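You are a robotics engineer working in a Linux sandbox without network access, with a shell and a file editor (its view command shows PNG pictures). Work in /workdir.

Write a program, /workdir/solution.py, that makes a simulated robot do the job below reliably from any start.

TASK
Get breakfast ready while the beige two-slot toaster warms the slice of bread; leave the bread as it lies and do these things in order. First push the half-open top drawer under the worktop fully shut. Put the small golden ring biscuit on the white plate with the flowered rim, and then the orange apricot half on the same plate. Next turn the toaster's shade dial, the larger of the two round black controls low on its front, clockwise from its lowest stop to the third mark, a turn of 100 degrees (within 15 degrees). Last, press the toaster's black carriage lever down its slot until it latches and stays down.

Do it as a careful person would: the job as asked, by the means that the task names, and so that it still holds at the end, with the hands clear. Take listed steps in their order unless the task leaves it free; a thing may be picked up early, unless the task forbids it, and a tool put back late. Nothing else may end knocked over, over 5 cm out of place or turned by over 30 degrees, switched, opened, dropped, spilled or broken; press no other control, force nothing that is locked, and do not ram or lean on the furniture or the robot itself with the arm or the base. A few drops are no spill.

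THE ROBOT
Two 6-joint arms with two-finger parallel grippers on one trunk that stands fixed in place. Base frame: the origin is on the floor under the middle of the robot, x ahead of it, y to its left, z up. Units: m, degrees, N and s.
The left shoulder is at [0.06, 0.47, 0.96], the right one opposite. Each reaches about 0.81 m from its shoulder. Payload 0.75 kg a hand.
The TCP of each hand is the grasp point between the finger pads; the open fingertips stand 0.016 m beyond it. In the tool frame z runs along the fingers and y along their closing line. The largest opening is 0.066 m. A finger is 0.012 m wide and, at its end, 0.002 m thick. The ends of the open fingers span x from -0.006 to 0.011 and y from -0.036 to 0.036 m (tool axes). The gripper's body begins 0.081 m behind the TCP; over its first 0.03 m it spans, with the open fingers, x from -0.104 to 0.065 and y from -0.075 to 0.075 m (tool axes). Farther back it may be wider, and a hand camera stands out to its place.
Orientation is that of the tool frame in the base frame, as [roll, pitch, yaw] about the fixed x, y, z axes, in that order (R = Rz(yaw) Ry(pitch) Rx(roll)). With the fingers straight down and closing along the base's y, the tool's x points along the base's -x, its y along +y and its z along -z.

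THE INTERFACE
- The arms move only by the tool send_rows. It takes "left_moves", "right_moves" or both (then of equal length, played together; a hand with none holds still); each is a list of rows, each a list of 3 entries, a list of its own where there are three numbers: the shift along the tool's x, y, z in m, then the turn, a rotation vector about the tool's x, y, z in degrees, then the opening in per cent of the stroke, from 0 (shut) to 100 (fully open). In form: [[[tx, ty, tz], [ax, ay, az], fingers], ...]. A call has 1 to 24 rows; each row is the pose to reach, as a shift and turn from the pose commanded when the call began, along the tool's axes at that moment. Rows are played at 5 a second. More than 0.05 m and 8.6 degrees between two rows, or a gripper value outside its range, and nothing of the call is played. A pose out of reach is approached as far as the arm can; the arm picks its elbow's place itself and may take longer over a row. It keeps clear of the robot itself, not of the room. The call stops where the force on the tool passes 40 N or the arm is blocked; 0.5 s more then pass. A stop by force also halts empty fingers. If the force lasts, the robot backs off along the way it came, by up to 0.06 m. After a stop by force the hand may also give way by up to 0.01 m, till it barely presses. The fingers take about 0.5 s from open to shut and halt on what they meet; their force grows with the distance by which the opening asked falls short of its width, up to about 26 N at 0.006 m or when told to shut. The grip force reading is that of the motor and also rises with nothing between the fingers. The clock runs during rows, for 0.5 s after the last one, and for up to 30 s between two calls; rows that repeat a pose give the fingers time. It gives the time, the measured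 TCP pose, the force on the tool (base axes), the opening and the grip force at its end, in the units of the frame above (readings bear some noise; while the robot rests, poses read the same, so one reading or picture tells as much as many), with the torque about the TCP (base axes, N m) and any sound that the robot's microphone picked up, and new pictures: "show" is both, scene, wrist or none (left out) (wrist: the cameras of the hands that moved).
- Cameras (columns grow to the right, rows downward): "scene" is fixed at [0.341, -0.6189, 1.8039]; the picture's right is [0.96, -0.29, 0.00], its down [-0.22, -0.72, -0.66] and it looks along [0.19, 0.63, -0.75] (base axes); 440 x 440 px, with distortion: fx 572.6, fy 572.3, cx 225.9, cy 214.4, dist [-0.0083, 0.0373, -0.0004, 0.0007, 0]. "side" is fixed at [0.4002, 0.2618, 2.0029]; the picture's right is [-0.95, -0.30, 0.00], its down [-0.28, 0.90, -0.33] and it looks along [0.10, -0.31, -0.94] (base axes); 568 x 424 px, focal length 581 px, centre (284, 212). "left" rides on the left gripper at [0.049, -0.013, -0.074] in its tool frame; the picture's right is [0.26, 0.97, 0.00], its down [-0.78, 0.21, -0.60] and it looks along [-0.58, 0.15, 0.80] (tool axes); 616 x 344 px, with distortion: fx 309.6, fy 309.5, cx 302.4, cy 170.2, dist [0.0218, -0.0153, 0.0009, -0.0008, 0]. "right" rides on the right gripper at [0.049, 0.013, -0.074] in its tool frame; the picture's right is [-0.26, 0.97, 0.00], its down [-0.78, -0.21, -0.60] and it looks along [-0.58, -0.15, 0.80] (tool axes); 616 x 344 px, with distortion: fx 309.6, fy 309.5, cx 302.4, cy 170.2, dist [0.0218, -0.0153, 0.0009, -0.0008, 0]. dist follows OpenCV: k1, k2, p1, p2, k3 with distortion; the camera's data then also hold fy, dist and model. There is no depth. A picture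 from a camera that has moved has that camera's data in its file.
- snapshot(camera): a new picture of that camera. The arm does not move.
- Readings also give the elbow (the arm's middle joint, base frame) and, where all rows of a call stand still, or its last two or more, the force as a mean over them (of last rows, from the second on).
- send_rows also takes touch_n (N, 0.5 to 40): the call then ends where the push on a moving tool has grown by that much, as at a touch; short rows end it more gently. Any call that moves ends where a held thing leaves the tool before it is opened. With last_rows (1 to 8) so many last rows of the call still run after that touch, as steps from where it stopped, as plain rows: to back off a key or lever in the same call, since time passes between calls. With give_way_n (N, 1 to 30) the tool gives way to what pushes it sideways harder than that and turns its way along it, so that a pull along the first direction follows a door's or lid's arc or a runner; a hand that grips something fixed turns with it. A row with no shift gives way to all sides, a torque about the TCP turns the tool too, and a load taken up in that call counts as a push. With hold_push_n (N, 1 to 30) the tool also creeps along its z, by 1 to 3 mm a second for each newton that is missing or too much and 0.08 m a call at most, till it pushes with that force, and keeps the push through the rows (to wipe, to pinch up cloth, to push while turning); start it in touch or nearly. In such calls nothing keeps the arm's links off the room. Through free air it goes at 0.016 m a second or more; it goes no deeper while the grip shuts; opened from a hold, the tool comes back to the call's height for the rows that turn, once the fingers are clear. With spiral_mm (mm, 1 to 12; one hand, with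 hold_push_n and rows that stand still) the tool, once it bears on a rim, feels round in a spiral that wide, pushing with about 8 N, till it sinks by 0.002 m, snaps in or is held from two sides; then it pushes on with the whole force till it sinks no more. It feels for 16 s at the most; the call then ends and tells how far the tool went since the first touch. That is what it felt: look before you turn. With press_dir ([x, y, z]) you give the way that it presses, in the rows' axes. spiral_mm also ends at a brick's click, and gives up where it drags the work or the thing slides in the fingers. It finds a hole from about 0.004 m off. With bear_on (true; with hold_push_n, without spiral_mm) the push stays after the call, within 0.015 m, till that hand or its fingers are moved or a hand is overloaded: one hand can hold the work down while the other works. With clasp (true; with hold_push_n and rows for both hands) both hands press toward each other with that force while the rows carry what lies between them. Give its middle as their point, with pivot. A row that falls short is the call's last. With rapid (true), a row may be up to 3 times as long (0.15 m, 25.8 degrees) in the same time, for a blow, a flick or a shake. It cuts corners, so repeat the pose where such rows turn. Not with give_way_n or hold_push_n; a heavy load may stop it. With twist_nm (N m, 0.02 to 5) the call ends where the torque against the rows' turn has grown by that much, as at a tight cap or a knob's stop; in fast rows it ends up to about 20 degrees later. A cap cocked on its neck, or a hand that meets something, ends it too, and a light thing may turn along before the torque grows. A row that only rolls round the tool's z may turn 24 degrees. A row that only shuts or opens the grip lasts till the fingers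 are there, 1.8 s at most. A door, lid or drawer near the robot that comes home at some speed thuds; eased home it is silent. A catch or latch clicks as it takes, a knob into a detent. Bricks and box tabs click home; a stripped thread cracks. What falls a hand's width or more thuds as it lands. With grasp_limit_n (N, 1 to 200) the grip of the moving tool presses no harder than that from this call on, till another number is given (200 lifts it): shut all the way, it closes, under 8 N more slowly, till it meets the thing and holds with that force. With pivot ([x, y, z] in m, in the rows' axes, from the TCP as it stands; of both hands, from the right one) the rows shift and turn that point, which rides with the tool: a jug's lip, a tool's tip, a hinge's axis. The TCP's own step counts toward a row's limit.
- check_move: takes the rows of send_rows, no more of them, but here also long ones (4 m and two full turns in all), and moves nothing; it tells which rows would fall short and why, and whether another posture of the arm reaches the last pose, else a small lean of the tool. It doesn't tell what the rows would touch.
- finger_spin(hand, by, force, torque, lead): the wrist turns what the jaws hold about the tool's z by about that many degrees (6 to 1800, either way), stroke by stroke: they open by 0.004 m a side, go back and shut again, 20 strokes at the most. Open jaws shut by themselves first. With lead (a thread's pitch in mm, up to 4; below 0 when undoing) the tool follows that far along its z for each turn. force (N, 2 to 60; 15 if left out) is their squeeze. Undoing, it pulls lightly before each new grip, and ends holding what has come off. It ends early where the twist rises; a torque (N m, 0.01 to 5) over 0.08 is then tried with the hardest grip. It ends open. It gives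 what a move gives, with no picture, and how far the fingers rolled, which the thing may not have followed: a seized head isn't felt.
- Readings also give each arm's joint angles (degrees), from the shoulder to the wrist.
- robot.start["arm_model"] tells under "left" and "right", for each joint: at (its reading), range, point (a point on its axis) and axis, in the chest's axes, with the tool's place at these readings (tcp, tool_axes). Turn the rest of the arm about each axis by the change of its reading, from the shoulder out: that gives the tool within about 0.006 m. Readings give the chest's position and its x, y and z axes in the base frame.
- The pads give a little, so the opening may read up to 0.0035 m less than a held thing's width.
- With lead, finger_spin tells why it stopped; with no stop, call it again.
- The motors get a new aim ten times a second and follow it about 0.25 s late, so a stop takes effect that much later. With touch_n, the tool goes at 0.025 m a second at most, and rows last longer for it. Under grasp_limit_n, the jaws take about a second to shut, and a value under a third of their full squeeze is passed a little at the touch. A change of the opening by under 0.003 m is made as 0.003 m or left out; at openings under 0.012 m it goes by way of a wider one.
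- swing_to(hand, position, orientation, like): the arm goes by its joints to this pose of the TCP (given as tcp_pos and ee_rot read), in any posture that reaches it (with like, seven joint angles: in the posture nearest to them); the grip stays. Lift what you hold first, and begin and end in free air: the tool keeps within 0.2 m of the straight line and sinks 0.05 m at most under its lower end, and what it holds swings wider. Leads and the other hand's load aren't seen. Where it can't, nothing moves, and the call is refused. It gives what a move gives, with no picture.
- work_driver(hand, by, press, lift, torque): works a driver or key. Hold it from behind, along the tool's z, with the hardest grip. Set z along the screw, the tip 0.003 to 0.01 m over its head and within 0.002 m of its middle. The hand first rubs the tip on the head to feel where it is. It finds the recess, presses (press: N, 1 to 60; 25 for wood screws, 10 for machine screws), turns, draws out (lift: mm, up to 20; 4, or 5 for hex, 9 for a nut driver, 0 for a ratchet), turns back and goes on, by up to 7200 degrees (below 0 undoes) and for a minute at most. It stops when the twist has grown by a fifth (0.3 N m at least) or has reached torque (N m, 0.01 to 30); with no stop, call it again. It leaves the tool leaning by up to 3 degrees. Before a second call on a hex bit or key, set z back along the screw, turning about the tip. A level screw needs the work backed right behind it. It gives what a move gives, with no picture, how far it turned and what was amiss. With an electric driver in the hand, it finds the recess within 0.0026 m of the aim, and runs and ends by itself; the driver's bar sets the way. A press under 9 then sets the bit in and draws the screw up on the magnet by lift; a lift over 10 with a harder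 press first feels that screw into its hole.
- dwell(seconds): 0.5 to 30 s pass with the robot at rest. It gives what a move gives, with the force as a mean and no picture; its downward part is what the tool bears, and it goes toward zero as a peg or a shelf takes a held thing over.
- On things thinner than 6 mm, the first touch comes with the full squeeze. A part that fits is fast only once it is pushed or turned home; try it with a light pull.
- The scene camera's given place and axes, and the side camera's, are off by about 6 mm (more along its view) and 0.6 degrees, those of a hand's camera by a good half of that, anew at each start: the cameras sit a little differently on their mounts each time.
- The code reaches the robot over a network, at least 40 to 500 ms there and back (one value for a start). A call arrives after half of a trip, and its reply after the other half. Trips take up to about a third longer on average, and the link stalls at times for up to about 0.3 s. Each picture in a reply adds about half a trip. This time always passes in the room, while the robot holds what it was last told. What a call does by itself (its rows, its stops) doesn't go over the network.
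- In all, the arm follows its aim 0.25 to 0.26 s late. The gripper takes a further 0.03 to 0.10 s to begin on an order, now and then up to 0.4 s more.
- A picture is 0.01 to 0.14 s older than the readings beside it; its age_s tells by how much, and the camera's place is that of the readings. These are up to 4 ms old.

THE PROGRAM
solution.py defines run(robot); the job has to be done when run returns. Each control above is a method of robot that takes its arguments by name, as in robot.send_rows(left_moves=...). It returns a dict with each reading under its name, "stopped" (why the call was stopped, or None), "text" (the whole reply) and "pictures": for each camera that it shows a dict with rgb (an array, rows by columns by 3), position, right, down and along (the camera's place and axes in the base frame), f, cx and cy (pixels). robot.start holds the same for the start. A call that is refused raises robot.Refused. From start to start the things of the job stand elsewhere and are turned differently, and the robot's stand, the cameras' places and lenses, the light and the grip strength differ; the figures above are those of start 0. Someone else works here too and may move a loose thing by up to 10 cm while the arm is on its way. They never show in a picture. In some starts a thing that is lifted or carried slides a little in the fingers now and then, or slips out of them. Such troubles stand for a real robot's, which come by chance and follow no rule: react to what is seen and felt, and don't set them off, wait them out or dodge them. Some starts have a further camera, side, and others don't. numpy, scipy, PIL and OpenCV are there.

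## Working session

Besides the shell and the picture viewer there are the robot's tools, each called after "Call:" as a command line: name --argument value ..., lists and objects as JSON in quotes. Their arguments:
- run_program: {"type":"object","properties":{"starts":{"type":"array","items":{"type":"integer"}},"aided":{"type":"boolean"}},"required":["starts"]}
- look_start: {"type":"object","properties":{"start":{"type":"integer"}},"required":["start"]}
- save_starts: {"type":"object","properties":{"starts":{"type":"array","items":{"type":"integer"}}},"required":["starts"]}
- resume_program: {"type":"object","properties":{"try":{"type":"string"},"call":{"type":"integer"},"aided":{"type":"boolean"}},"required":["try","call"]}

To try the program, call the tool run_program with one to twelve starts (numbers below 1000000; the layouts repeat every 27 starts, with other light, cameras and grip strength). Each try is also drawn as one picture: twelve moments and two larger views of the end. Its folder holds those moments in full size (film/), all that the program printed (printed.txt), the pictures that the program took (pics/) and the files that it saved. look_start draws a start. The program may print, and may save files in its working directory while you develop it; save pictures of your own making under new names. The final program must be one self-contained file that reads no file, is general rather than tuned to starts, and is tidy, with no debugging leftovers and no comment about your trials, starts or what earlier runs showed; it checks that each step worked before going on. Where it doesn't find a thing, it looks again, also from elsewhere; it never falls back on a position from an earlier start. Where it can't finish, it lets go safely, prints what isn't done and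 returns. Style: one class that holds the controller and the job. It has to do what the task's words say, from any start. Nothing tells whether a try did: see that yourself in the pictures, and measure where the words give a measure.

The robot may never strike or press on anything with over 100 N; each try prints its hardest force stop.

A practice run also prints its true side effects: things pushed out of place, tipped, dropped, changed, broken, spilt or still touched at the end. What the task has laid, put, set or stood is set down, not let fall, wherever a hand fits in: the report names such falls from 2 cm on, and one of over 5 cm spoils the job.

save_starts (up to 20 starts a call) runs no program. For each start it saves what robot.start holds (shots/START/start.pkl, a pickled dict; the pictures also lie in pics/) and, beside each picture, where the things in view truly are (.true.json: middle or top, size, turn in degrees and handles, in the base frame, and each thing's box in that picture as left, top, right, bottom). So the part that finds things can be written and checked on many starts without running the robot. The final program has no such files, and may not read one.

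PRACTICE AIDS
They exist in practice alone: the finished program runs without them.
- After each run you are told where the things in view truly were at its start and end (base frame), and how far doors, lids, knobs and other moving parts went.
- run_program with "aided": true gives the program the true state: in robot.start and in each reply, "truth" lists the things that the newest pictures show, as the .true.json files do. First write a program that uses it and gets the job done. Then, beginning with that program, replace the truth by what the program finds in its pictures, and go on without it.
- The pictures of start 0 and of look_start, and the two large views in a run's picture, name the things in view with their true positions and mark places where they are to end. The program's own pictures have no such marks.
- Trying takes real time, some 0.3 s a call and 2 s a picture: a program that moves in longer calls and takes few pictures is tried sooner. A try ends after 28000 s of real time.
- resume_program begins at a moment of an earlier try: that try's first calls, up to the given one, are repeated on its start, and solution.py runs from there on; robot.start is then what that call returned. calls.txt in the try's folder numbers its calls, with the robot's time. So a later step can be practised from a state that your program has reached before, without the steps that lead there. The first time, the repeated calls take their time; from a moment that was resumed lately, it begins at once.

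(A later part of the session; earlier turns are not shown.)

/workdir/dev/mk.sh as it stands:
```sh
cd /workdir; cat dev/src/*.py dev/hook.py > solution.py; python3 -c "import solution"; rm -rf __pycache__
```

Call:
run_program --starts '[108,217,326,435,544,653,762,871,980,1089,1198,1307]'

```text
start 108: the program ran to its end; ended at 405 s after 337 calls; force stops 0; side effects: none; picture: runs/030_start108/film.png
truly, at the start (base frame, m): top right sink run drawer middle [0.732, -0.206, 0.778], slid to 0.09 (shut 0.0, open 0.475); ring biscuit middle [0.696, 0.261, 0.915], turned -159.0 degrees; floral plate middle [0.66, 0.1, 0.92], turned 90.0 degrees; apricot half middle [0.609, -0.094, 0.918], turned 25.0 degrees; toaster browning dial middle [0.692, -0.15, 0.948], turned to 0.0 degrees (shut 0.0, open 250.0); toaster lever middle [0.801, -0.12, 1.036], slid to -0.0 (shut 0.0, open 0.076); tongs middle [0.635, 0.506, 0.925], turned 90.0 degrees
truly, at the end (base frame, m): top right sink run drawer middle [0.822, -0.206, 0.778], slid to 0.0 (shut 0.0, open 0.475); ring biscuit middle [0.643, 0.13, 0.92], turned -179.0 degrees; floral plate middle [0.661, 0.099, 0.92], turned 90.0 degrees; apricot half middle [0.658, 0.075, 0.923], turned 30.0 degrees; toaster browning dial middle [0.692, -0.15, 0.948], turned to 100.1 degrees (shut 0.0, open 250.0); toaster lever middle [0.801, -0.12, 0.961], slid to 0.0754 (shut 0.0, open 0.076); tongs middle [0.635, 0.506, 0.925], turned 90.0 degrees
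truly, parts that move: top right sink run drawer slides from 0 (shut) to 475 (open) mm: 90 at the start, 0 to 90 on the way, 0 at the end; toaster browning dial turns from 0 (shut) to 250 (open) degrees: 0 at the start, 0 to 100.3 on the way, 100.1 at the end; toaster lever slides from 0 (shut) to 76 (open) mm: -0 at the start, -0 to 76 on the way, 75.4 at the end; right hot plate heat dial turns from 210 (shut) to 0 (open) degrees: 210 at the start, 210 to 210 on the way, 210 at the end; waffle iron switch slides from 0 (shut) to 14 (open) mm: -0 at the start, -0 to -0 on the way, -0 at the end; waffle iron lid turns from 0 (shut) to 102 (open) degrees: -0 at the start, -0 to -0 on the way, -0 at the end; toaster cancel button slides from 0 (shut) to 2 (open) mm: -0 at the start, -0 to -0 on the way, -0 at the end; blender speed dial turns from 0 (shut) to 120 (open) degrees: 0 at the start, 0 to 0 on the way, 0 at the end
Breakfast is ready.

start 217: the program ran to its end; ended at 297 s after 284 calls; force stops 0; side effects: none; picture: runs/030_start217/film.png
truly, at the start (base frame, m): top right sink run drawer middle [0.732, -0.256, 0.778], slid to 0.09 (shut 0.0, open 0.475); ring biscuit middle [0.599, 0.232, 0.915], turned -132.0 degrees; floral plate middle [0.66, 0.05, 0.92], turned 90.0 degrees; apricot half middle [0.608, -0.163, 0.918], turned 50.0 degrees; toaster browning dial middle [0.692, -0.2, 0.948], turned to 0.0 degrees (shut 0.0, open 250.0); toaster lever middle [0.801, -0.17, 1.036], slid to -0.0 (shut 0.0, open 0.076); tongs middle [0.635, 0.456, 0.925], turned 90.0 degrees
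truly, at the end (base frame, m): top right sink run drawer middle [0.822, -0.256, 0.778], slid to 0.0 (shut 0.0, open 0.475); ring biscuit middle [0.637, 0.083, 0.92], turned -127.0 degrees; floral plate middle [0.66, 0.05, 0.92], turned 90.0 degrees; apricot half middle [0.644, 0.028, 0.923], turned 61.0 degrees; toaster browning dial middle [0.692, -0.2, 0.948], turned to 100.0 degrees (shut 0.0, open 250.0); toaster lever middle [0.801, -0.17, 0.961], slid to 0.0754 (shut 0.0, open 0.076); tongs middle [0.635, 0.456, 0.925], turned 90.0 degrees
truly, parts that move: top right sink run drawer slides from 0 (shut) to 475 (open) mm: 90 at the start, 0 to 90 on the way, 0 at the end; toaster browning dial turns from 0 (shut) to 250 (open) degrees: 0 at the start, 0 to 100 on the way, 100 at the end; toaster lever slides from 0 (shut) to 76 (open) mm: -0 at the start, -0 to 76 on the way, 75.4 at the end; right hot plate heat dial turns from 210 (shut) to 0 (open) degrees: 210 at the start, 210 to 210 on the way, 210 at the end; waffle iron switch slides from 0 (shut) to 14 (open) mm: -0 at the start, -0 to -0 on the way, -0 at the end; toaster cancel button slides from 0 (shut) to 2 (open) mm: -0 at the start, -0 to -0 on the way, -0 at the end; waffle iron lid turns from 0 (shut) to 102 (open) degrees: -0 at the start, -0 to -0 on the way, -0 at the end; blender speed dial turns from 0 (shut) to 120 (open) degrees: 0 at the start, 0 to 0 on the way, 0 at the end
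Breakfast is ready.

start 326: the program ran to its end; ended at 383 s after 348 calls; force stops 13, the hardest at 40 N; side effects: none; picture: runs/030_start326/film.png
truly, at the start (base frame, m): top right sink run drawer middle [0.732, -0.206, 0.778], slid to 0.09 (shut 0.0, open 0.475); ring biscuit middle [0.722, 0.274, 0.915], turned 103.0 degrees; floral plate middle [0.66, 0.1, 0.92], turned 90.0 degrees; apricot half middle [0.627, -0.11, 0.918], turned -158.0 degrees; toaster browning dial middle [0.692, -0.15, 0.948], turned to 0.0 degrees (shut 0.0, open 250.0); toaster lever middle [0.801, -0.12, 1.036], slid to -0.0 (shut 0.0, open 0.076); tongs middle [0.635, 0.506, 0.925], turned 90.0 degrees
truly, at the end (base frame, m): top right sink run drawer middle [0.822, -0.206, 0.778], slid to 0.0001 (shut 0.0, open 0.475); ring biscuit middle [0.656, 0.132, 0.92], turned 91.0 degrees; floral plate middle [0.66, 0.1, 0.92], turned 90.0 degrees; apricot half middle [0.651, 0.073, 0.923], turned -150.0 degrees; toaster browning dial middle [0.692, -0.15, 0.948], turned to 99.8 degrees (shut 0.0, open 250.0); toaster lever middle [0.801, -0.12, 0.961], slid to 0.0754 (shut 0.0, open 0.076); tongs middle [0.635, 0.506, 0.925], turned 90.0 degrees
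truly, parts that move: top right sink run drawer slides from 0 (shut) to 475 (open) mm: 90 at the start, 0.1 to 90 on the way, 0.1 at the end; toaster browning dial turns from 0 (shut) to 250 (open) degrees: 0 at the start, 0 to 99.8 on the way, 99.8 at the end; toaster lever slides from 0 (shut) to 76 (open) mm: -0 at the start, -0 to 75.9 on the way, 75.4 at the end; right hot plate heat dial turns from 210 (shut) to 0 (open) degrees: 210 at the start, 210 to 210 on the way, 210 at the end; waffle iron switch slides from 0 (shut) to 14 (open) mm: -0 at the start, -0 to -0 on the way, -0 at the end; toaster cancel button slides from 0 (shut) to 2 (open) mm: -0 at the start, -0 to -0 on the way, -0 at the end; waffle iron lid turns from 0 (shut) to 102 (open) degrees: -0 at the start, -0 to -0 on the way, -0 at the end; blender speed dial turns from 0 (shut) to 120 (open) degrees: 0 at the start, 0 to 0 on the way, 0 at the end
Breakfast is ready.

start 435: the program ran to its end; ended at 357 s after 322 calls; force stops 0; side effects: none; picture: runs/030_start435/film.png
truly, at the start (base frame, m): top right sink run drawer middle [0.732, -0.206, 0.778], slid to 0.09 (shut 0.0, open 0.475); ring biscuit middle [0.717, 0.297, 0.915], turned -34.0 degrees; floral plate middle [0.66, 0.1, 0.92], turned 90.0 degrees; apricot half middle [0.655, -0.129, 0.918], turned 43.0 degrees; toaster browning dial middle [0.692, -0.15, 0.948], turned to 0.0 degrees (shut 0.0, open 250.0); toaster lever middle [0.801, -0.12, 1.036], slid to -0.0 (shut 0.0, open 0.076); tongs middle [0.635, 0.506, 0.925], turned 90.0 degrees
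truly, at the end (base frame, m): top right sink run drawer middle [0.822, -0.206, 0.778], slid to 0.0001 (shut 0.0, open 0.475); ring biscuit middle [0.641, 0.13, 0.92], turned -59.0 degrees; floral plate middle [0.66, 0.1, 0.92], turned 90.0 degrees; apricot half middle [0.652, 0.072, 0.923], turned 47.0 degrees; toaster browning dial middle [0.692, -0.15, 0.948], turned to 99.8 degrees (shut 0.0, open 250.0); toaster lever middle [0.801, -0.12, 0.961], slid to 0.0754 (shut 0.0, open 0.076); tongs middle [0.635, 0.506, 0.925], turned 90.0 degrees
truly, parts that move: top right sink run drawer slides from 0 (shut) to 475 (open) mm: 90 at the start, 0.1 to 90 on the way, 0.1 at the end; toaster browning dial turns from 0 (shut) to 250 (open) degrees: 0 at the start, 0 to 99.8 on the way, 99.8 at the end; toaster lever slides from 0 (shut) to 76 (open) mm: -0 at the start, -0 to 76 on the way, 75.4 at the end; right hot plate heat dial turns from 210 (shut) to 0 (open) degrees: 210 at the start, 210 to 210 on the way, 210 at the end; waffle iron switch slides from 0 (shut) to 14 (open) mm: -0 at the start, -0 to -0 on the way, -0 at the end; toaster cancel button slides from 0 (shut) to 2 (open) mm: -0 at the start, -0 to -0 on the way, -0 at the end; waffle iron lid turns from 0 (shut) to 102 (open) degrees: -0 at the start, -0 to -0 on the way, -0 at the end; blender speed dial turns from 0 (shut) to 120 (open) degrees: 0 at the start, 0 to 0 on the way, 0 at the end
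Breakfast is ready.

start 544: the program ran to its end; ended at 357 s after 334 calls; force stops 3, the hardest at 40 N; side effects: none; picture: runs/030_start544/film.png
truly, at the start (base frame, m): top right sink run drawer middle [0.732, -0.206, 0.778], slid to 0.09 (shut 0.0, open 0.475); ring biscuit middle [0.661, 0.305, 0.915], turned -122.0 degrees; floral plate middle [0.652, 0.108, 0.92], turned -90.0 degrees; apricot half middle [0.627, -0.14, 0.918], turned 125.0 degrees; toaster browning dial middle [0.692, -0.15, 0.948], turned to 0.0 degrees (shut 0.0, open 250.0); toaster lever middle [0.801, -0.12, 1.036], slid to -0.0 (shut 0.0, open 0.076); tongs middle [0.635, 0.506, 0.925], turned 90.0 degrees
truly, at the end (base frame, m): top right sink run drawer middle [0.822, -0.206, 0.778], slid to 0.0 (shut 0.0, open 0.475); ring biscuit middle [0.633, 0.132, 0.92], turned -137.0 degrees; floral plate middle [0.652, 0.108, 0.92], turned -90.0 degrees; apricot half middle [0.668, 0.075, 0.923], turned 122.0 degrees; toaster browning dial middle [0.692, -0.15, 0.948], turned to 100.0 degrees (shut 0.0, open 250.0); toaster lever middle [0.801, -0.12, 0.961], slid to 0.0754 (shut 0.0, open 0.076); tongs middle [0.635, 0.506, 0.925], turned 90.0 degrees
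truly, parts that move: top right sink run drawer slides from 0 (shut) to 475 (open) mm: 90 at the start, 0 to 90 on the way, 0 at the end; toaster browning dial turns from 0 (shut) to 250 (open) degrees: 0 at the start, 0 to 100 on the way, 100 at the end; toaster lever slides from 0 (shut) to 76 (open) mm: -0 at the start, -0 to 76 on the way, 75.4 at the end; right hot plate heat dial turns from 210 (shut) to 0 (open) degrees: 210 at the start, 210 to 210 on the way, 210 at the end; waffle iron switch slides from 0 (shut) to 14 (open) mm: -0 at the start, -0 to -0 on the way, -0 at the end; waffle iron lid turns from 0 (shut) to 102 (open) degrees: -0 at the start, -0 to -0 on the way, -0 at the end; toaster cancel button slides from 0 (shut) to 2 (open) mm: -0 at the start, -0 to -0 on the way, -0 at the end; blender speed dial turns from 0 (shut) to 120 (open) degrees: 0 at the start, 0 to 0 on the way, 0 at the end
Breakfast is ready.

start 653: the program ran to its end; ended at 347 s after 326 calls; force stops 0; side effects: none; picture: runs/030_start653/film.png
truly, at the start (base frame, m): top right sink run drawer middle [0.732, -0.206, 0.778], slid to 0.09 (shut 0.0, open 0.475); ring biscuit middle [0.73, 0.248, 0.915], turned -174.0 degrees; floral plate middle [0.66, 0.1, 0.92], turned 90.0 degrees; apricot half middle [0.636, -0.072, 0.918], turned -55.0 degrees; toaster browning dial middle [0.692, -0.15, 0.948], turned to 0.0 degrees (shut 0.0, open 250.0); toaster lever middle [0.801, -0.12, 1.036], slid to -0.0 (shut 0.0, open 0.076); tongs middle [0.635, 0.506, 0.925], turned 90.0 degrees
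truly, at the end (base frame, m): top right sink run drawer middle [0.822, -0.206, 0.778], slid to 0.0 (shut 0.0, open 0.475); ring biscuit middle [0.657, 0.13, 0.92], turned -179.0 degrees; floral plate middle [0.66, 0.1, 0.92], turned 90.0 degrees; apricot half middle [0.679, 0.065, 0.923], turned -53.0 degrees; toaster browning dial middle [0.692, -0.15, 0.948], turned to 100.0 degrees (shut 0.0, open 250.0); toaster lever middle [0.801, -0.12, 0.961], slid to 0.0754 (shut 0.0, open 0.076); tongs middle [0.635, 0.506, 0.925], turned 90.0 degrees
truly, parts that move: top right sink run drawer slides from 0 (shut) to 475 (open) mm: 90 at the start, 0 to 90 on the way, 0 at the end; toaster browning dial turns from 0 (shut) to 250 (open) degrees: 0 at the start, 0 to 100.1 on the way, 100 at the end; toaster lever slides from 0 (shut) to 76 (open) mm: -0 at the start, -0 to 76 on the way, 75.4 at the end; right hot plate heat dial turns from 210 (shut) to 0 (open) degrees: 210 at the start, 210 to 210 on the way, 210 at the end; waffle iron switch slides from 0 (shut) to 14 (open) mm: -0 at the start, -0 to -0 on the way, -0 at the end; toaster cancel button slides from 0 (shut) to 2 (open) mm: -0 at the start, -0 to -0 on the way, -0 at the end; waffle iron lid turns from 0 (shut) to 102 (open) degrees: -0 at the start, -0 to -0 on the way, -0 at the end; blender speed dial turns from 0 (shut) to 120 (open) degrees: 0 at the start, 0 to 0 on the way, 0 at the end
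Breakfast is ready.

start 762: the program ran to its end; ended at 388 s after 322 calls; force stops 0; side effects: none; picture: runs/030_start762/film.png
truly, at the start (base frame, m): top right sink run drawer middle [0.732, -0.206, 0.778], slid to 0.09 (shut 0.0, open 0.475); ring biscuit middle [0.688, 0.323, 0.915], turned 119.0 degrees; floral plate middle [0.66, 0.1, 0.92], turned 90.0 degrees; apricot half middle [0.651, -0.134, 0.918], turned 144.0 degrees; toaster browning dial middle [0.692, -0.15, 0.948], turned to 0.0 degrees (shut 0.0, open 250.0); toaster lever middle [0.801, -0.12, 1.036], slid to -0.0 (shut 0.0, open 0.076); tongs middle [0.635, 0.506, 0.925], turned 90.0 degrees
truly, at the end (base frame, m): top right sink run drawer middle [0.822, -0.206, 0.778], slid to 0.0 (shut 0.0, open 0.475); ring biscuit middle [0.642, 0.128, 0.92], turned 102.0 degrees; floral plate middle [0.66, 0.1, 0.92], turned 90.0 degrees; apricot half middle [0.645, 0.079, 0.923], turned 151.0 degrees; toaster browning dial middle [0.692, -0.15, 0.948], turned to 99.9 degrees (shut 0.0, open 250.0); toaster lever middle [0.801, -0.12, 0.961], slid to 0.0754 (shut 0.0, open 0.076); tongs middle [0.635, 0.506, 0.925], turned 90.0 degrees
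truly, parts that move: top right sink run drawer slides from 0 (shut) to 475 (open) mm: 90 at the start, 0 to 90 on the way, 0 at the end; toaster browning dial turns from 0 (shut) to 250 (open) degrees: 0 at the start, 0 to 99.9 on the way, 99.9 at the end; toaster lever slides from 0 (shut) to 76 (open) mm: -0 at the start, -0 to 76 on the way, 75.4 at the end; right hot plate heat dial turns from 210 (shut) to 0 (open) degrees: 210 at the start, 210 to 210 on the way, 210 at the end; waffle iron switch slides from 0 (shut) to 14 (open) mm: -0 at the start, -0 to -0 on the way, -0 at the end; toaster cancel button slides from 0 (shut) to 2 (open) mm: -0 at the start, -0 to -0 on the way, -0 at the end; waffle iron lid turns from 0 (shut) to 102 (open) degrees: -0 at the start, -0 to -0 on the way, -0 at the end; blender speed dial turns from 0 (shut) to 120 (open) degrees: 0 at the start, 0 to 0 on the way, 0 at the end
Breakfast is ready.

start 871: the program ran to its end; ended at 503 s after 346 calls; force stops 3, the hardest at 40 N; side effects: none; picture: runs/030_start871/film.png
truly, at the start (base frame, m): top right sink run drawer middle [0.732, -0.206, 0.778], slid to 0.09 (shut 0.0, open 0.475); ring biscuit middle [0.675, 0.249, 0.915], turned 114.0 degrees; floral plate middle [0.66, 0.1, 0.92], turned 90.0 degrees; apricot half middle [0.614, -0.105, 0.918], turned -175.0 degrees; toaster browning dial middle [0.692, -0.15, 0.948], turned to 0.0 degrees (shut 0.0, open 250.0); toaster lever middle [0.801, -0.12, 1.036], slid to -0.0 (shut 0.0, open 0.076); tongs middle [0.635, 0.506, 0.925], turned 90.0 degrees
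truly, at the end (base frame, m): top right sink run drawer middle [0.822, -0.206, 0.778], slid to 0.0 (shut 0.0, open 0.475); ring biscuit middle [0.64, 0.128, 0.92], turned 119.0 degrees; floral plate middle [0.661, 0.099, 0.92], turned 90.0 degrees; apricot half middle [0.67, 0.07, 0.923], turned -162.0 degrees; toaster browning dial middle [0.692, -0.15, 0.948], turned to 100.0 degrees (shut 0.0, open 250.0); toaster lever middle [0.801, -0.12, 0.961], slid to 0.0754 (shut 0.0, open 0.076); tongs middle [0.635, 0.506, 0.925], turned 90.0 degrees
truly, parts that move: top right sink run drawer slides from 0 (shut) to 475 (open) mm: 90 at the start, 0 to 90 on the way, 0 at the end; toaster browning dial turns from 0 (shut) to 250 (open) degrees: 0 at the start, 0 to 100 on the way, 100 at the end; toaster lever slides from 0 (shut) to 76 (open) mm: -0 at the start, -0 to 76 on the way, 75.4 at the end; right hot plate heat dial turns from 210 (shut) to 0 (open) degrees: 210 at the start, 210 to 210 on the way, 210 at the end; waffle iron switch slides from 0 (shut) to 14 (open) mm: -0 at the start, -0 to -0 on the way, -0 at the end; toaster cancel button slides from 0 (shut) to 2 (open) mm: -0 at the start, -0 to -0 on the way, -0 at the end; waffle iron lid turns from 0 (shut) to 102 (open) degrees: -0 at the start, -0 to -0 on the way, -0 at the end; blender speed dial turns from 0 (shut) to 120 (open) degrees: 0 at the start, 0 to 0 on the way, 0 at the end
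Breakfast is ready.

start 980: the program ran to its end; ended at 351 s after 294 calls; force stops 4, the hardest at 40 N; side effects: none; picture: runs/030_start980/film.png
truly, at the start (base frame, m): top right sink run drawer middle [0.732, -0.256, 0.778], slid to 0.09 (shut 0.0, open 0.475); ring biscuit middle [0.671, 0.229, 0.915], turned 20.0 degrees; floral plate middle [0.66, 0.05, 0.92], turned 90.0 degrees; apricot half middle [0.612, -0.096, 0.918], turned -159.0 degrees; toaster browning dial middle [0.692, -0.2, 0.948], turned to 0.0 degrees (shut 0.0, open 250.0); toaster lever middle [0.801, -0.17, 1.036], slid to -0.0 (shut 0.0, open 0.076); tongs middle [0.635, 0.456, 0.925], turned 90.0 degrees
truly, at the end (base frame, m): top right sink run drawer middle [0.822, -0.256, 0.778], slid to 0.0 (shut 0.0, open 0.475); ring biscuit middle [0.644, 0.078, 0.92], turned 6.0 degrees; floral plate middle [0.66, 0.05, 0.92], turned 90.0 degrees; apricot half middle [0.621, 0.022, 0.923], turned -158.0 degrees; toaster browning dial middle [0.692, -0.2, 0.948], turned to 100.0 degrees (shut 0.0, open 250.0); toaster lever middle [0.801, -0.17, 0.961], slid to 0.0754 (shut 0.0, open 0.076); tongs middle [0.635, 0.456, 0.925], turned 90.0 degrees
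truly, parts that move: top right sink run drawer slides from 0 (shut) to 475 (open) mm: 90 at the start, 0 to 90 on the way, 0 at the end; toaster browning dial turns from 0 (shut) to 250 (open) degrees: 0 at the start, 0 to 100 on the way, 100 at the end; toaster lever slides from 0 (shut) to 76 (open) mm: -0 at the start, -0 to 76 on the way, 75.4 at the end; right hot plate heat dial turns from 210 (shut) to 0 (open) degrees: 210 at the start, 210 to 210 on the way, 210 at the end; waffle iron switch slides from 0 (shut) to 14 (open) mm: -0 at the start, -0 to -0 on the way, -0 at the end; toaster cancel button slides from 0 (shut) to 2 (open) mm: -0 at the start, -0 to -0 on the way, -0 at the end; waffle iron lid turns from 0 (shut) to 102 (open) degrees: -0 at the start, -0 to -0 on the way, -0 at the end; blender speed dial turns from 0 (shut) to 120 (open) degrees: 0 at the start, 0 to 0 on the way, 0 at the end
Breakfast is ready.

start 1089: the program ran to its end; ended at 336 s after 321 calls; force stops 0; side effects: none; picture: runs/030_start1089/film.png
truly, at the start (base frame, m): top right sink run drawer middle [0.732, -0.206, 0.778], slid to 0.09 (shut 0.0, open 0.475); ring biscuit middle [0.601, 0.28, 0.915], turned 114.0 degrees; floral plate middle [0.66, 0.1, 0.92], turned 90.0 degrees; apricot half middle [0.599, -0.073, 0.918], turned 55.0 degrees; toaster browning dial middle [0.692, -0.15, 0.948], turned to 0.0 degrees (shut 0.0, open 250.0); toaster lever middle [0.801, -0.12, 1.036], slid to -0.0 (shut 0.0, open 0.076); tongs middle [0.635, 0.506, 0.925], turned 90.0 degrees
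truly, at the end (base frame, m): top right sink run drawer middle [0.822, -0.206, 0.778], slid to 0.0 (shut 0.0, open 0.475); ring biscuit middle [0.639, 0.129, 0.92], turned 136.0 degrees; floral plate middle [0.66, 0.1, 0.92], turned 90.0 degrees; apricot half middle [0.642, 0.077, 0.923], turned 56.0 degrees; toaster browning dial middle [0.692, -0.15, 0.948], turned to 100.0 degrees (shut 0.0, open 250.0); toaster lever middle [0.801, -0.12, 0.961], slid to 0.0754 (shut 0.0, open 0.076); tongs middle [0.635, 0.506, 0.925], turned 90.0 degrees
truly, parts that move: top right sink run drawer slides from 0 (shut) to 475 (open) mm: 90 at the start, 0 to 90 on the way, 0 at the end; toaster browning dial turns from 0 (shut) to 250 (open) degrees: 0 at the start, 0 to 100 on the way, 100 at the end; toaster lever slides from 0 (shut) to 76 (open) mm: -0 at the start, -0 to 76 on the way, 75.4 at the end; right hot plate heat dial turns from 210 (shut) to 0 (open) degrees: 210 at the start, 210 to 210 on the way, 210 at the end; waffle iron switch slides from 0 (shut) to 14 (open) mm: -0 at the start, -0 to -0 on the way, -0 at the end; waffle iron lid turns from 0 (shut) to 102 (open) degrees: -0 at the start, -0 to -0 on the way, -0 at the end; toaster cancel button slides from 0 (shut) to 2 (open) mm: -0 at the start, -0 to -0 on the way, -0 at the end; blender speed dial turns from 0 (shut) to 120 (open) degrees: 0 at the start, 0 to 0 on the way, 0 at the end
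Breakfast is ready.

start 1198: the program ran to its end; ended at 400 s after 321 calls; force stops 0; side effects: none; picture: runs/030_start1198/film.png
truly, at the start (base frame, m): top right sink run drawer middle [0.732, -0.206, 0.778], slid to 0.09 (shut 0.0, open 0.475); ring biscuit middle [0.646, 0.279, 0.915], turned -51.0 degrees; floral plate middle [0.66, 0.1, 0.92], turned 90.0 degrees; apricot half middle [0.607, -0.154, 0.918], turned 136.0 degrees; toaster browning dial middle [0.692, -0.15, 0.948], turned to 0.0 degrees (shut 0.0, open 250.0); toaster lever middle [0.801, -0.12, 1.036], slid to -0.0 (shut 0.0, open 0.076); tongs middle [0.635, 0.506, 0.925], turned 90.0 degrees
truly, at the end (base frame, m): top right sink run drawer middle [0.822, -0.206, 0.778], slid to 0.0 (shut 0.0, open 0.475); ring biscuit middle [0.644, 0.128, 0.92], turned -62.0 degrees; floral plate middle [0.66, 0.1, 0.92], turned 90.0 degrees; apricot half middle [0.672, 0.069, 0.923], turned 133.0 degrees; toaster browning dial middle [0.692, -0.15, 0.948], turned to 99.8 degrees (shut 0.0, open 250.0); toaster lever middle [0.801, -0.12, 0.961], slid to 0.0754 (shut 0.0, open 0.076); tongs middle [0.635, 0.506, 0.925], turned 90.0 degrees
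truly, parts that move: top right sink run drawer slides from 0 (shut) to 475 (open) mm: 90 at the start, 0 to 90 on the way, 0 at the end; toaster browning dial turns from 0 (shut) to 250 (open) degrees: 0 at the start, 0 to 99.8 on the way, 99.8 at the end; toaster lever slides from 0 (shut) to 76 (open) mm: -0 at the start, -0 to 75.9 on the way, 75.4 at the end; right hot plate heat dial turns from 210 (shut) to 0 (open) degrees: 210 at the start, 210 to 210 on the way, 210 at the end; waffle iron switch slides from 0 (shut) to 14 (open) mm: -0 at the start, -0 to -0 on the way, -0 at the end; waffle iron lid turns from 0 (shut) to 102 (open) degrees: -0 at the start, -0 to -0 on the way, -0 at the end; toaster cancel button slides from 0 (shut) to 2 (open) mm: -0 at the start, -0 to -0 on the way, -0 at the end; blender speed dial turns from 0 (shut) to 120 (open) degrees: 0 at the start, 0 to 0 on the way, 0 at the end
Breakfast is ready.

start 1307: the program ran to its end; ended at 393 s after 343 calls; force stops 3, the hardest at 40 N; side effects: none; picture: runs/030_start1307/film.png
truly, at the start (base frame, m): top right sink run drawer middle [0.732, -0.206, 0.778], slid to 0.09 (shut 0.0, open 0.475); ring biscuit middle [0.723, 0.308, 0.915], turned 15.0 degrees; floral plate middle [0.66, 0.1, 0.92], turned 90.0 degrees; apricot half middle [0.622, -0.087, 0.918], turned -62.0 degrees; toaster browning dial middle [0.692, -0.15, 0.948], turned to 0.0 degrees (shut 0.0, open 250.0); toaster lever middle [0.801, -0.12, 1.036], slid to -0.0 (shut 0.0, open 0.076); tongs middle [0.635, 0.506, 0.925], turned 90.0 degrees
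truly, at the end (base frame, m): top right sink run drawer middle [0.822, -0.206, 0.778], slid to 0.0001 (shut 0.0, open 0.475); ring biscuit middle [0.645, 0.134, 0.92], turned 0.0 degrees; floral plate middle [0.662, 0.105, 0.92], turned 90.0 degrees; apricot half middle [0.649, 0.074, 0.923], turned -57.0 degrees; toaster browning dial middle [0.692, -0.15, 0.948], turned to 100.1 degrees (shut 0.0, open 250.0); toaster lever middle [0.801, -0.12, 0.961], slid to 0.0754 (shut 0.0, open 0.076); tongs middle [0.635, 0.506, 0.925], turned 90.0 degrees
truly, parts that move: top right sink run drawer slides from 0 (shut) to 475 (open) mm: 90 at the start, 0.1 to 90 on the way, 0.1 at the end; toaster browning dial turns from 0 (shut) to 250 (open) degrees: 0 at the start, 0 to 100.4 on the way, 100.1 at the end; toaster lever slides from 0 (shut) to 76 (open) mm: -0 at the start, -0 to 76 on the way, 75.4 at the end; right hot plate heat dial turns from 210 (shut) to 0 (open) degrees: 210 at the start, 210 to 210 on the way, 210 at the end; waffle iron switch slides from 0 (shut) to 14 (open) mm: -0 at the start, -0 to -0 on the way, -0 at the end; toaster cancel button slides from 0 (shut) to 2 (open) mm: -0 at the start, -0 to -0 on the way, -0 at the end; waffle iron lid turns from 0 (shut) to 102 (open) degrees: -0 at the start, -0 to -0 on the way, -0 at the end; blender speed dial turns from 0 (shut) to 120 (open) degrees: 0 at the start, 0 to 0 on the way, 0 at the end
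Breakfast is ready.
```

View /workdir/runs/030_start326/film.png

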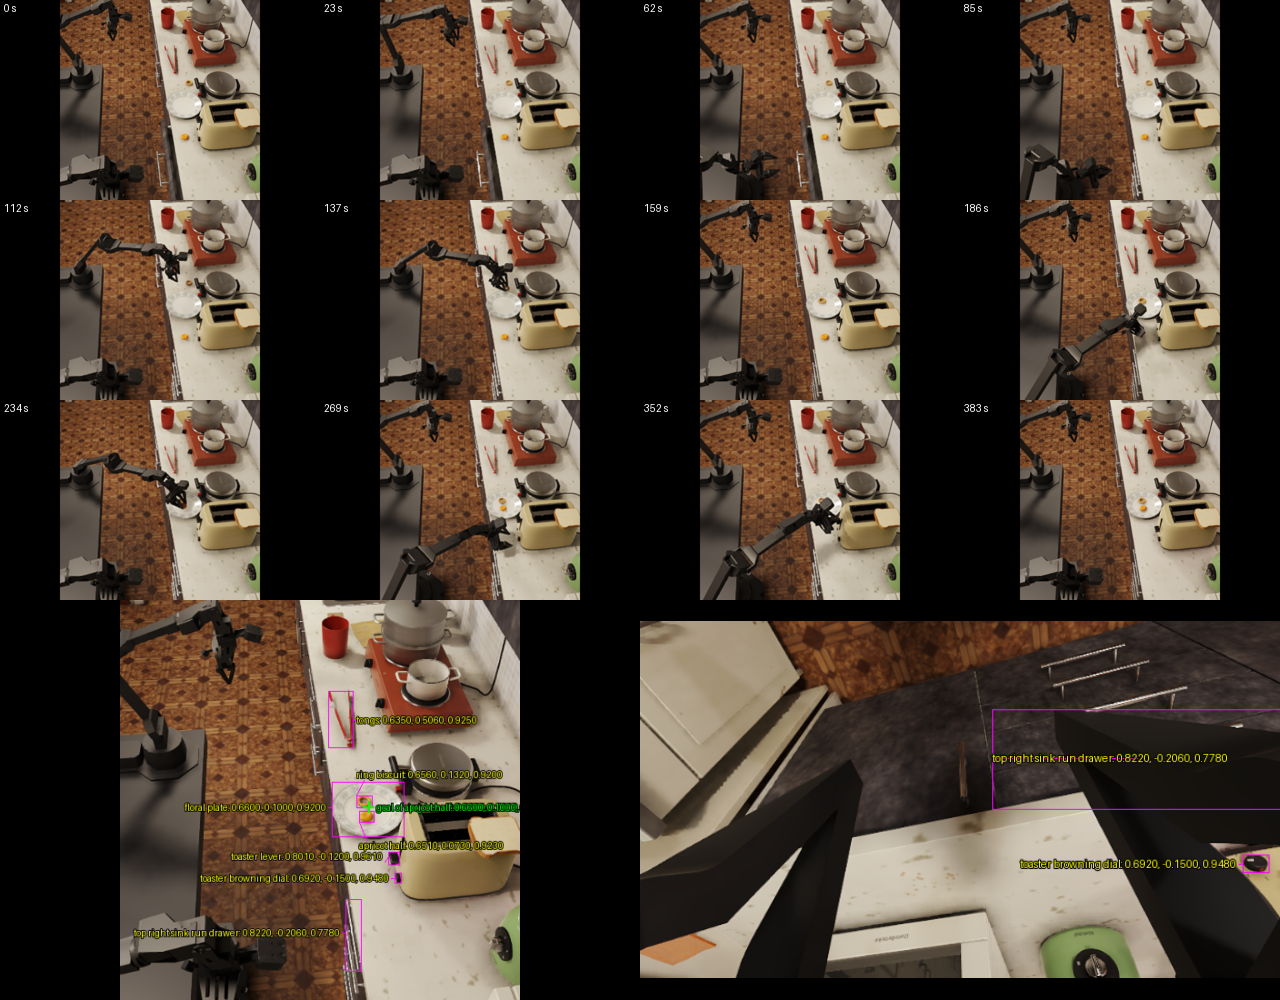

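View /workdir/runs/030_start1307/film.png

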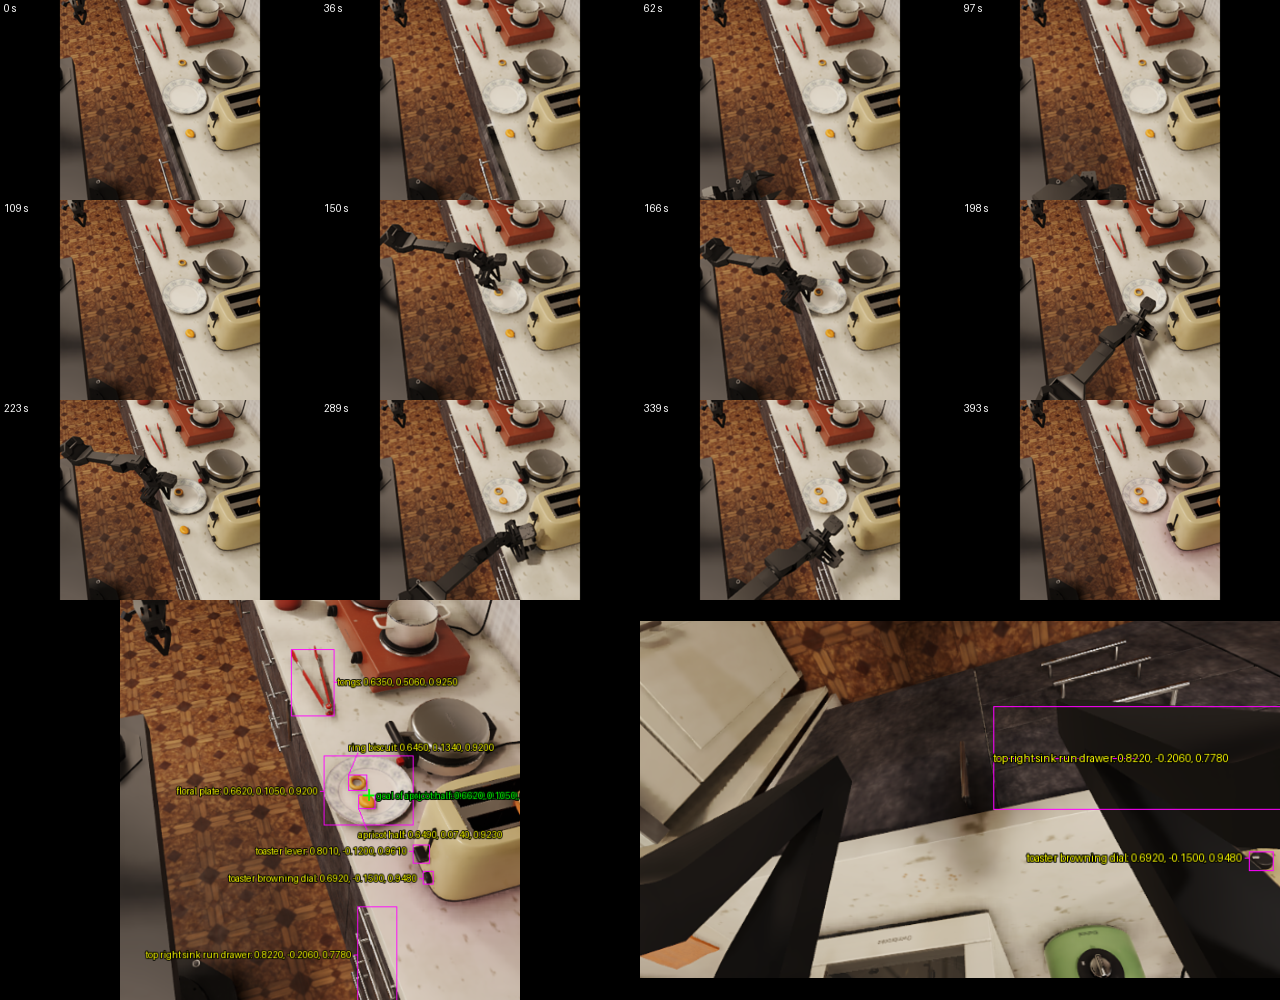

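```bash
cd /workdir/runs; ls 030_start326; head -5 030_start326/calls.txt | cut -c1-250; for s in 326 544 871 980 1307; do echo == $s; grep -n -i "stop\|limit at\|left the tool\|thud" 030_start$s/calls.txt | cut -c1-220; done
```

```text
calls.txt
film
film.png
pics
printed.txt
solution.py
1 1.1 s dwell
2 1.3 s snapshot
3 2.8 s swing_to
4 3.9 s dwell
5 4.0 s snapshot
== 326
== 544
== 871
== 980
== 1307
```

```bash
cd /workdir; sh dev/mk.sh; wc -l solution.py; cat dev/sm.py | head -40
```

```text
1246 solution.py
import sys,glob,re
for n in sys.argv[1:]:
  for d in sorted(glob.glob(f'/workdir/runs/{int(n):03d}_*')):
    t=open(d+'/out.txt').read(); ev=[]
    for l in t.split('\n'):
        l=l.strip()
        if l.startswith('# overview'): ev.append('O')
        elif l.startswith('# sight_plate None'): ev.append('noplate')
        elif l.startswith('# sight_food None'): ev.append('nofood')
        elif 'DROP' in l: ev.append('DROP')
        elif l.startswith('# nudge'): ev.append('N' if 'True' in l else 'nudgeFAIL')
        elif l.startswith('# pick'): ev.append('P' if 'True' in l else 'pickFAIL')
        elif l.startswith('# carry'): ev.append('C' if 'True' in l else 'carryFAIL')
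        elif l.startswith('# read_dial'): ev.append('%.0f'%float(l.split()[-1]))
        elif l.startswith('# press'): ev.append('X')
        elif l.startswith('# glide False'): ev.append('glideFAIL')
        elif l.startswith('# paddle_in None'): ev.append('nopaddle')
        elif 'left the tool' in l or 'left the' in l: ev.append('SLIP')
        elif 'STOP' in l: ev.append('s')
    print(d[-10:],' '.join(ev).replace('s s','ss').replace('s s','ss'))
```

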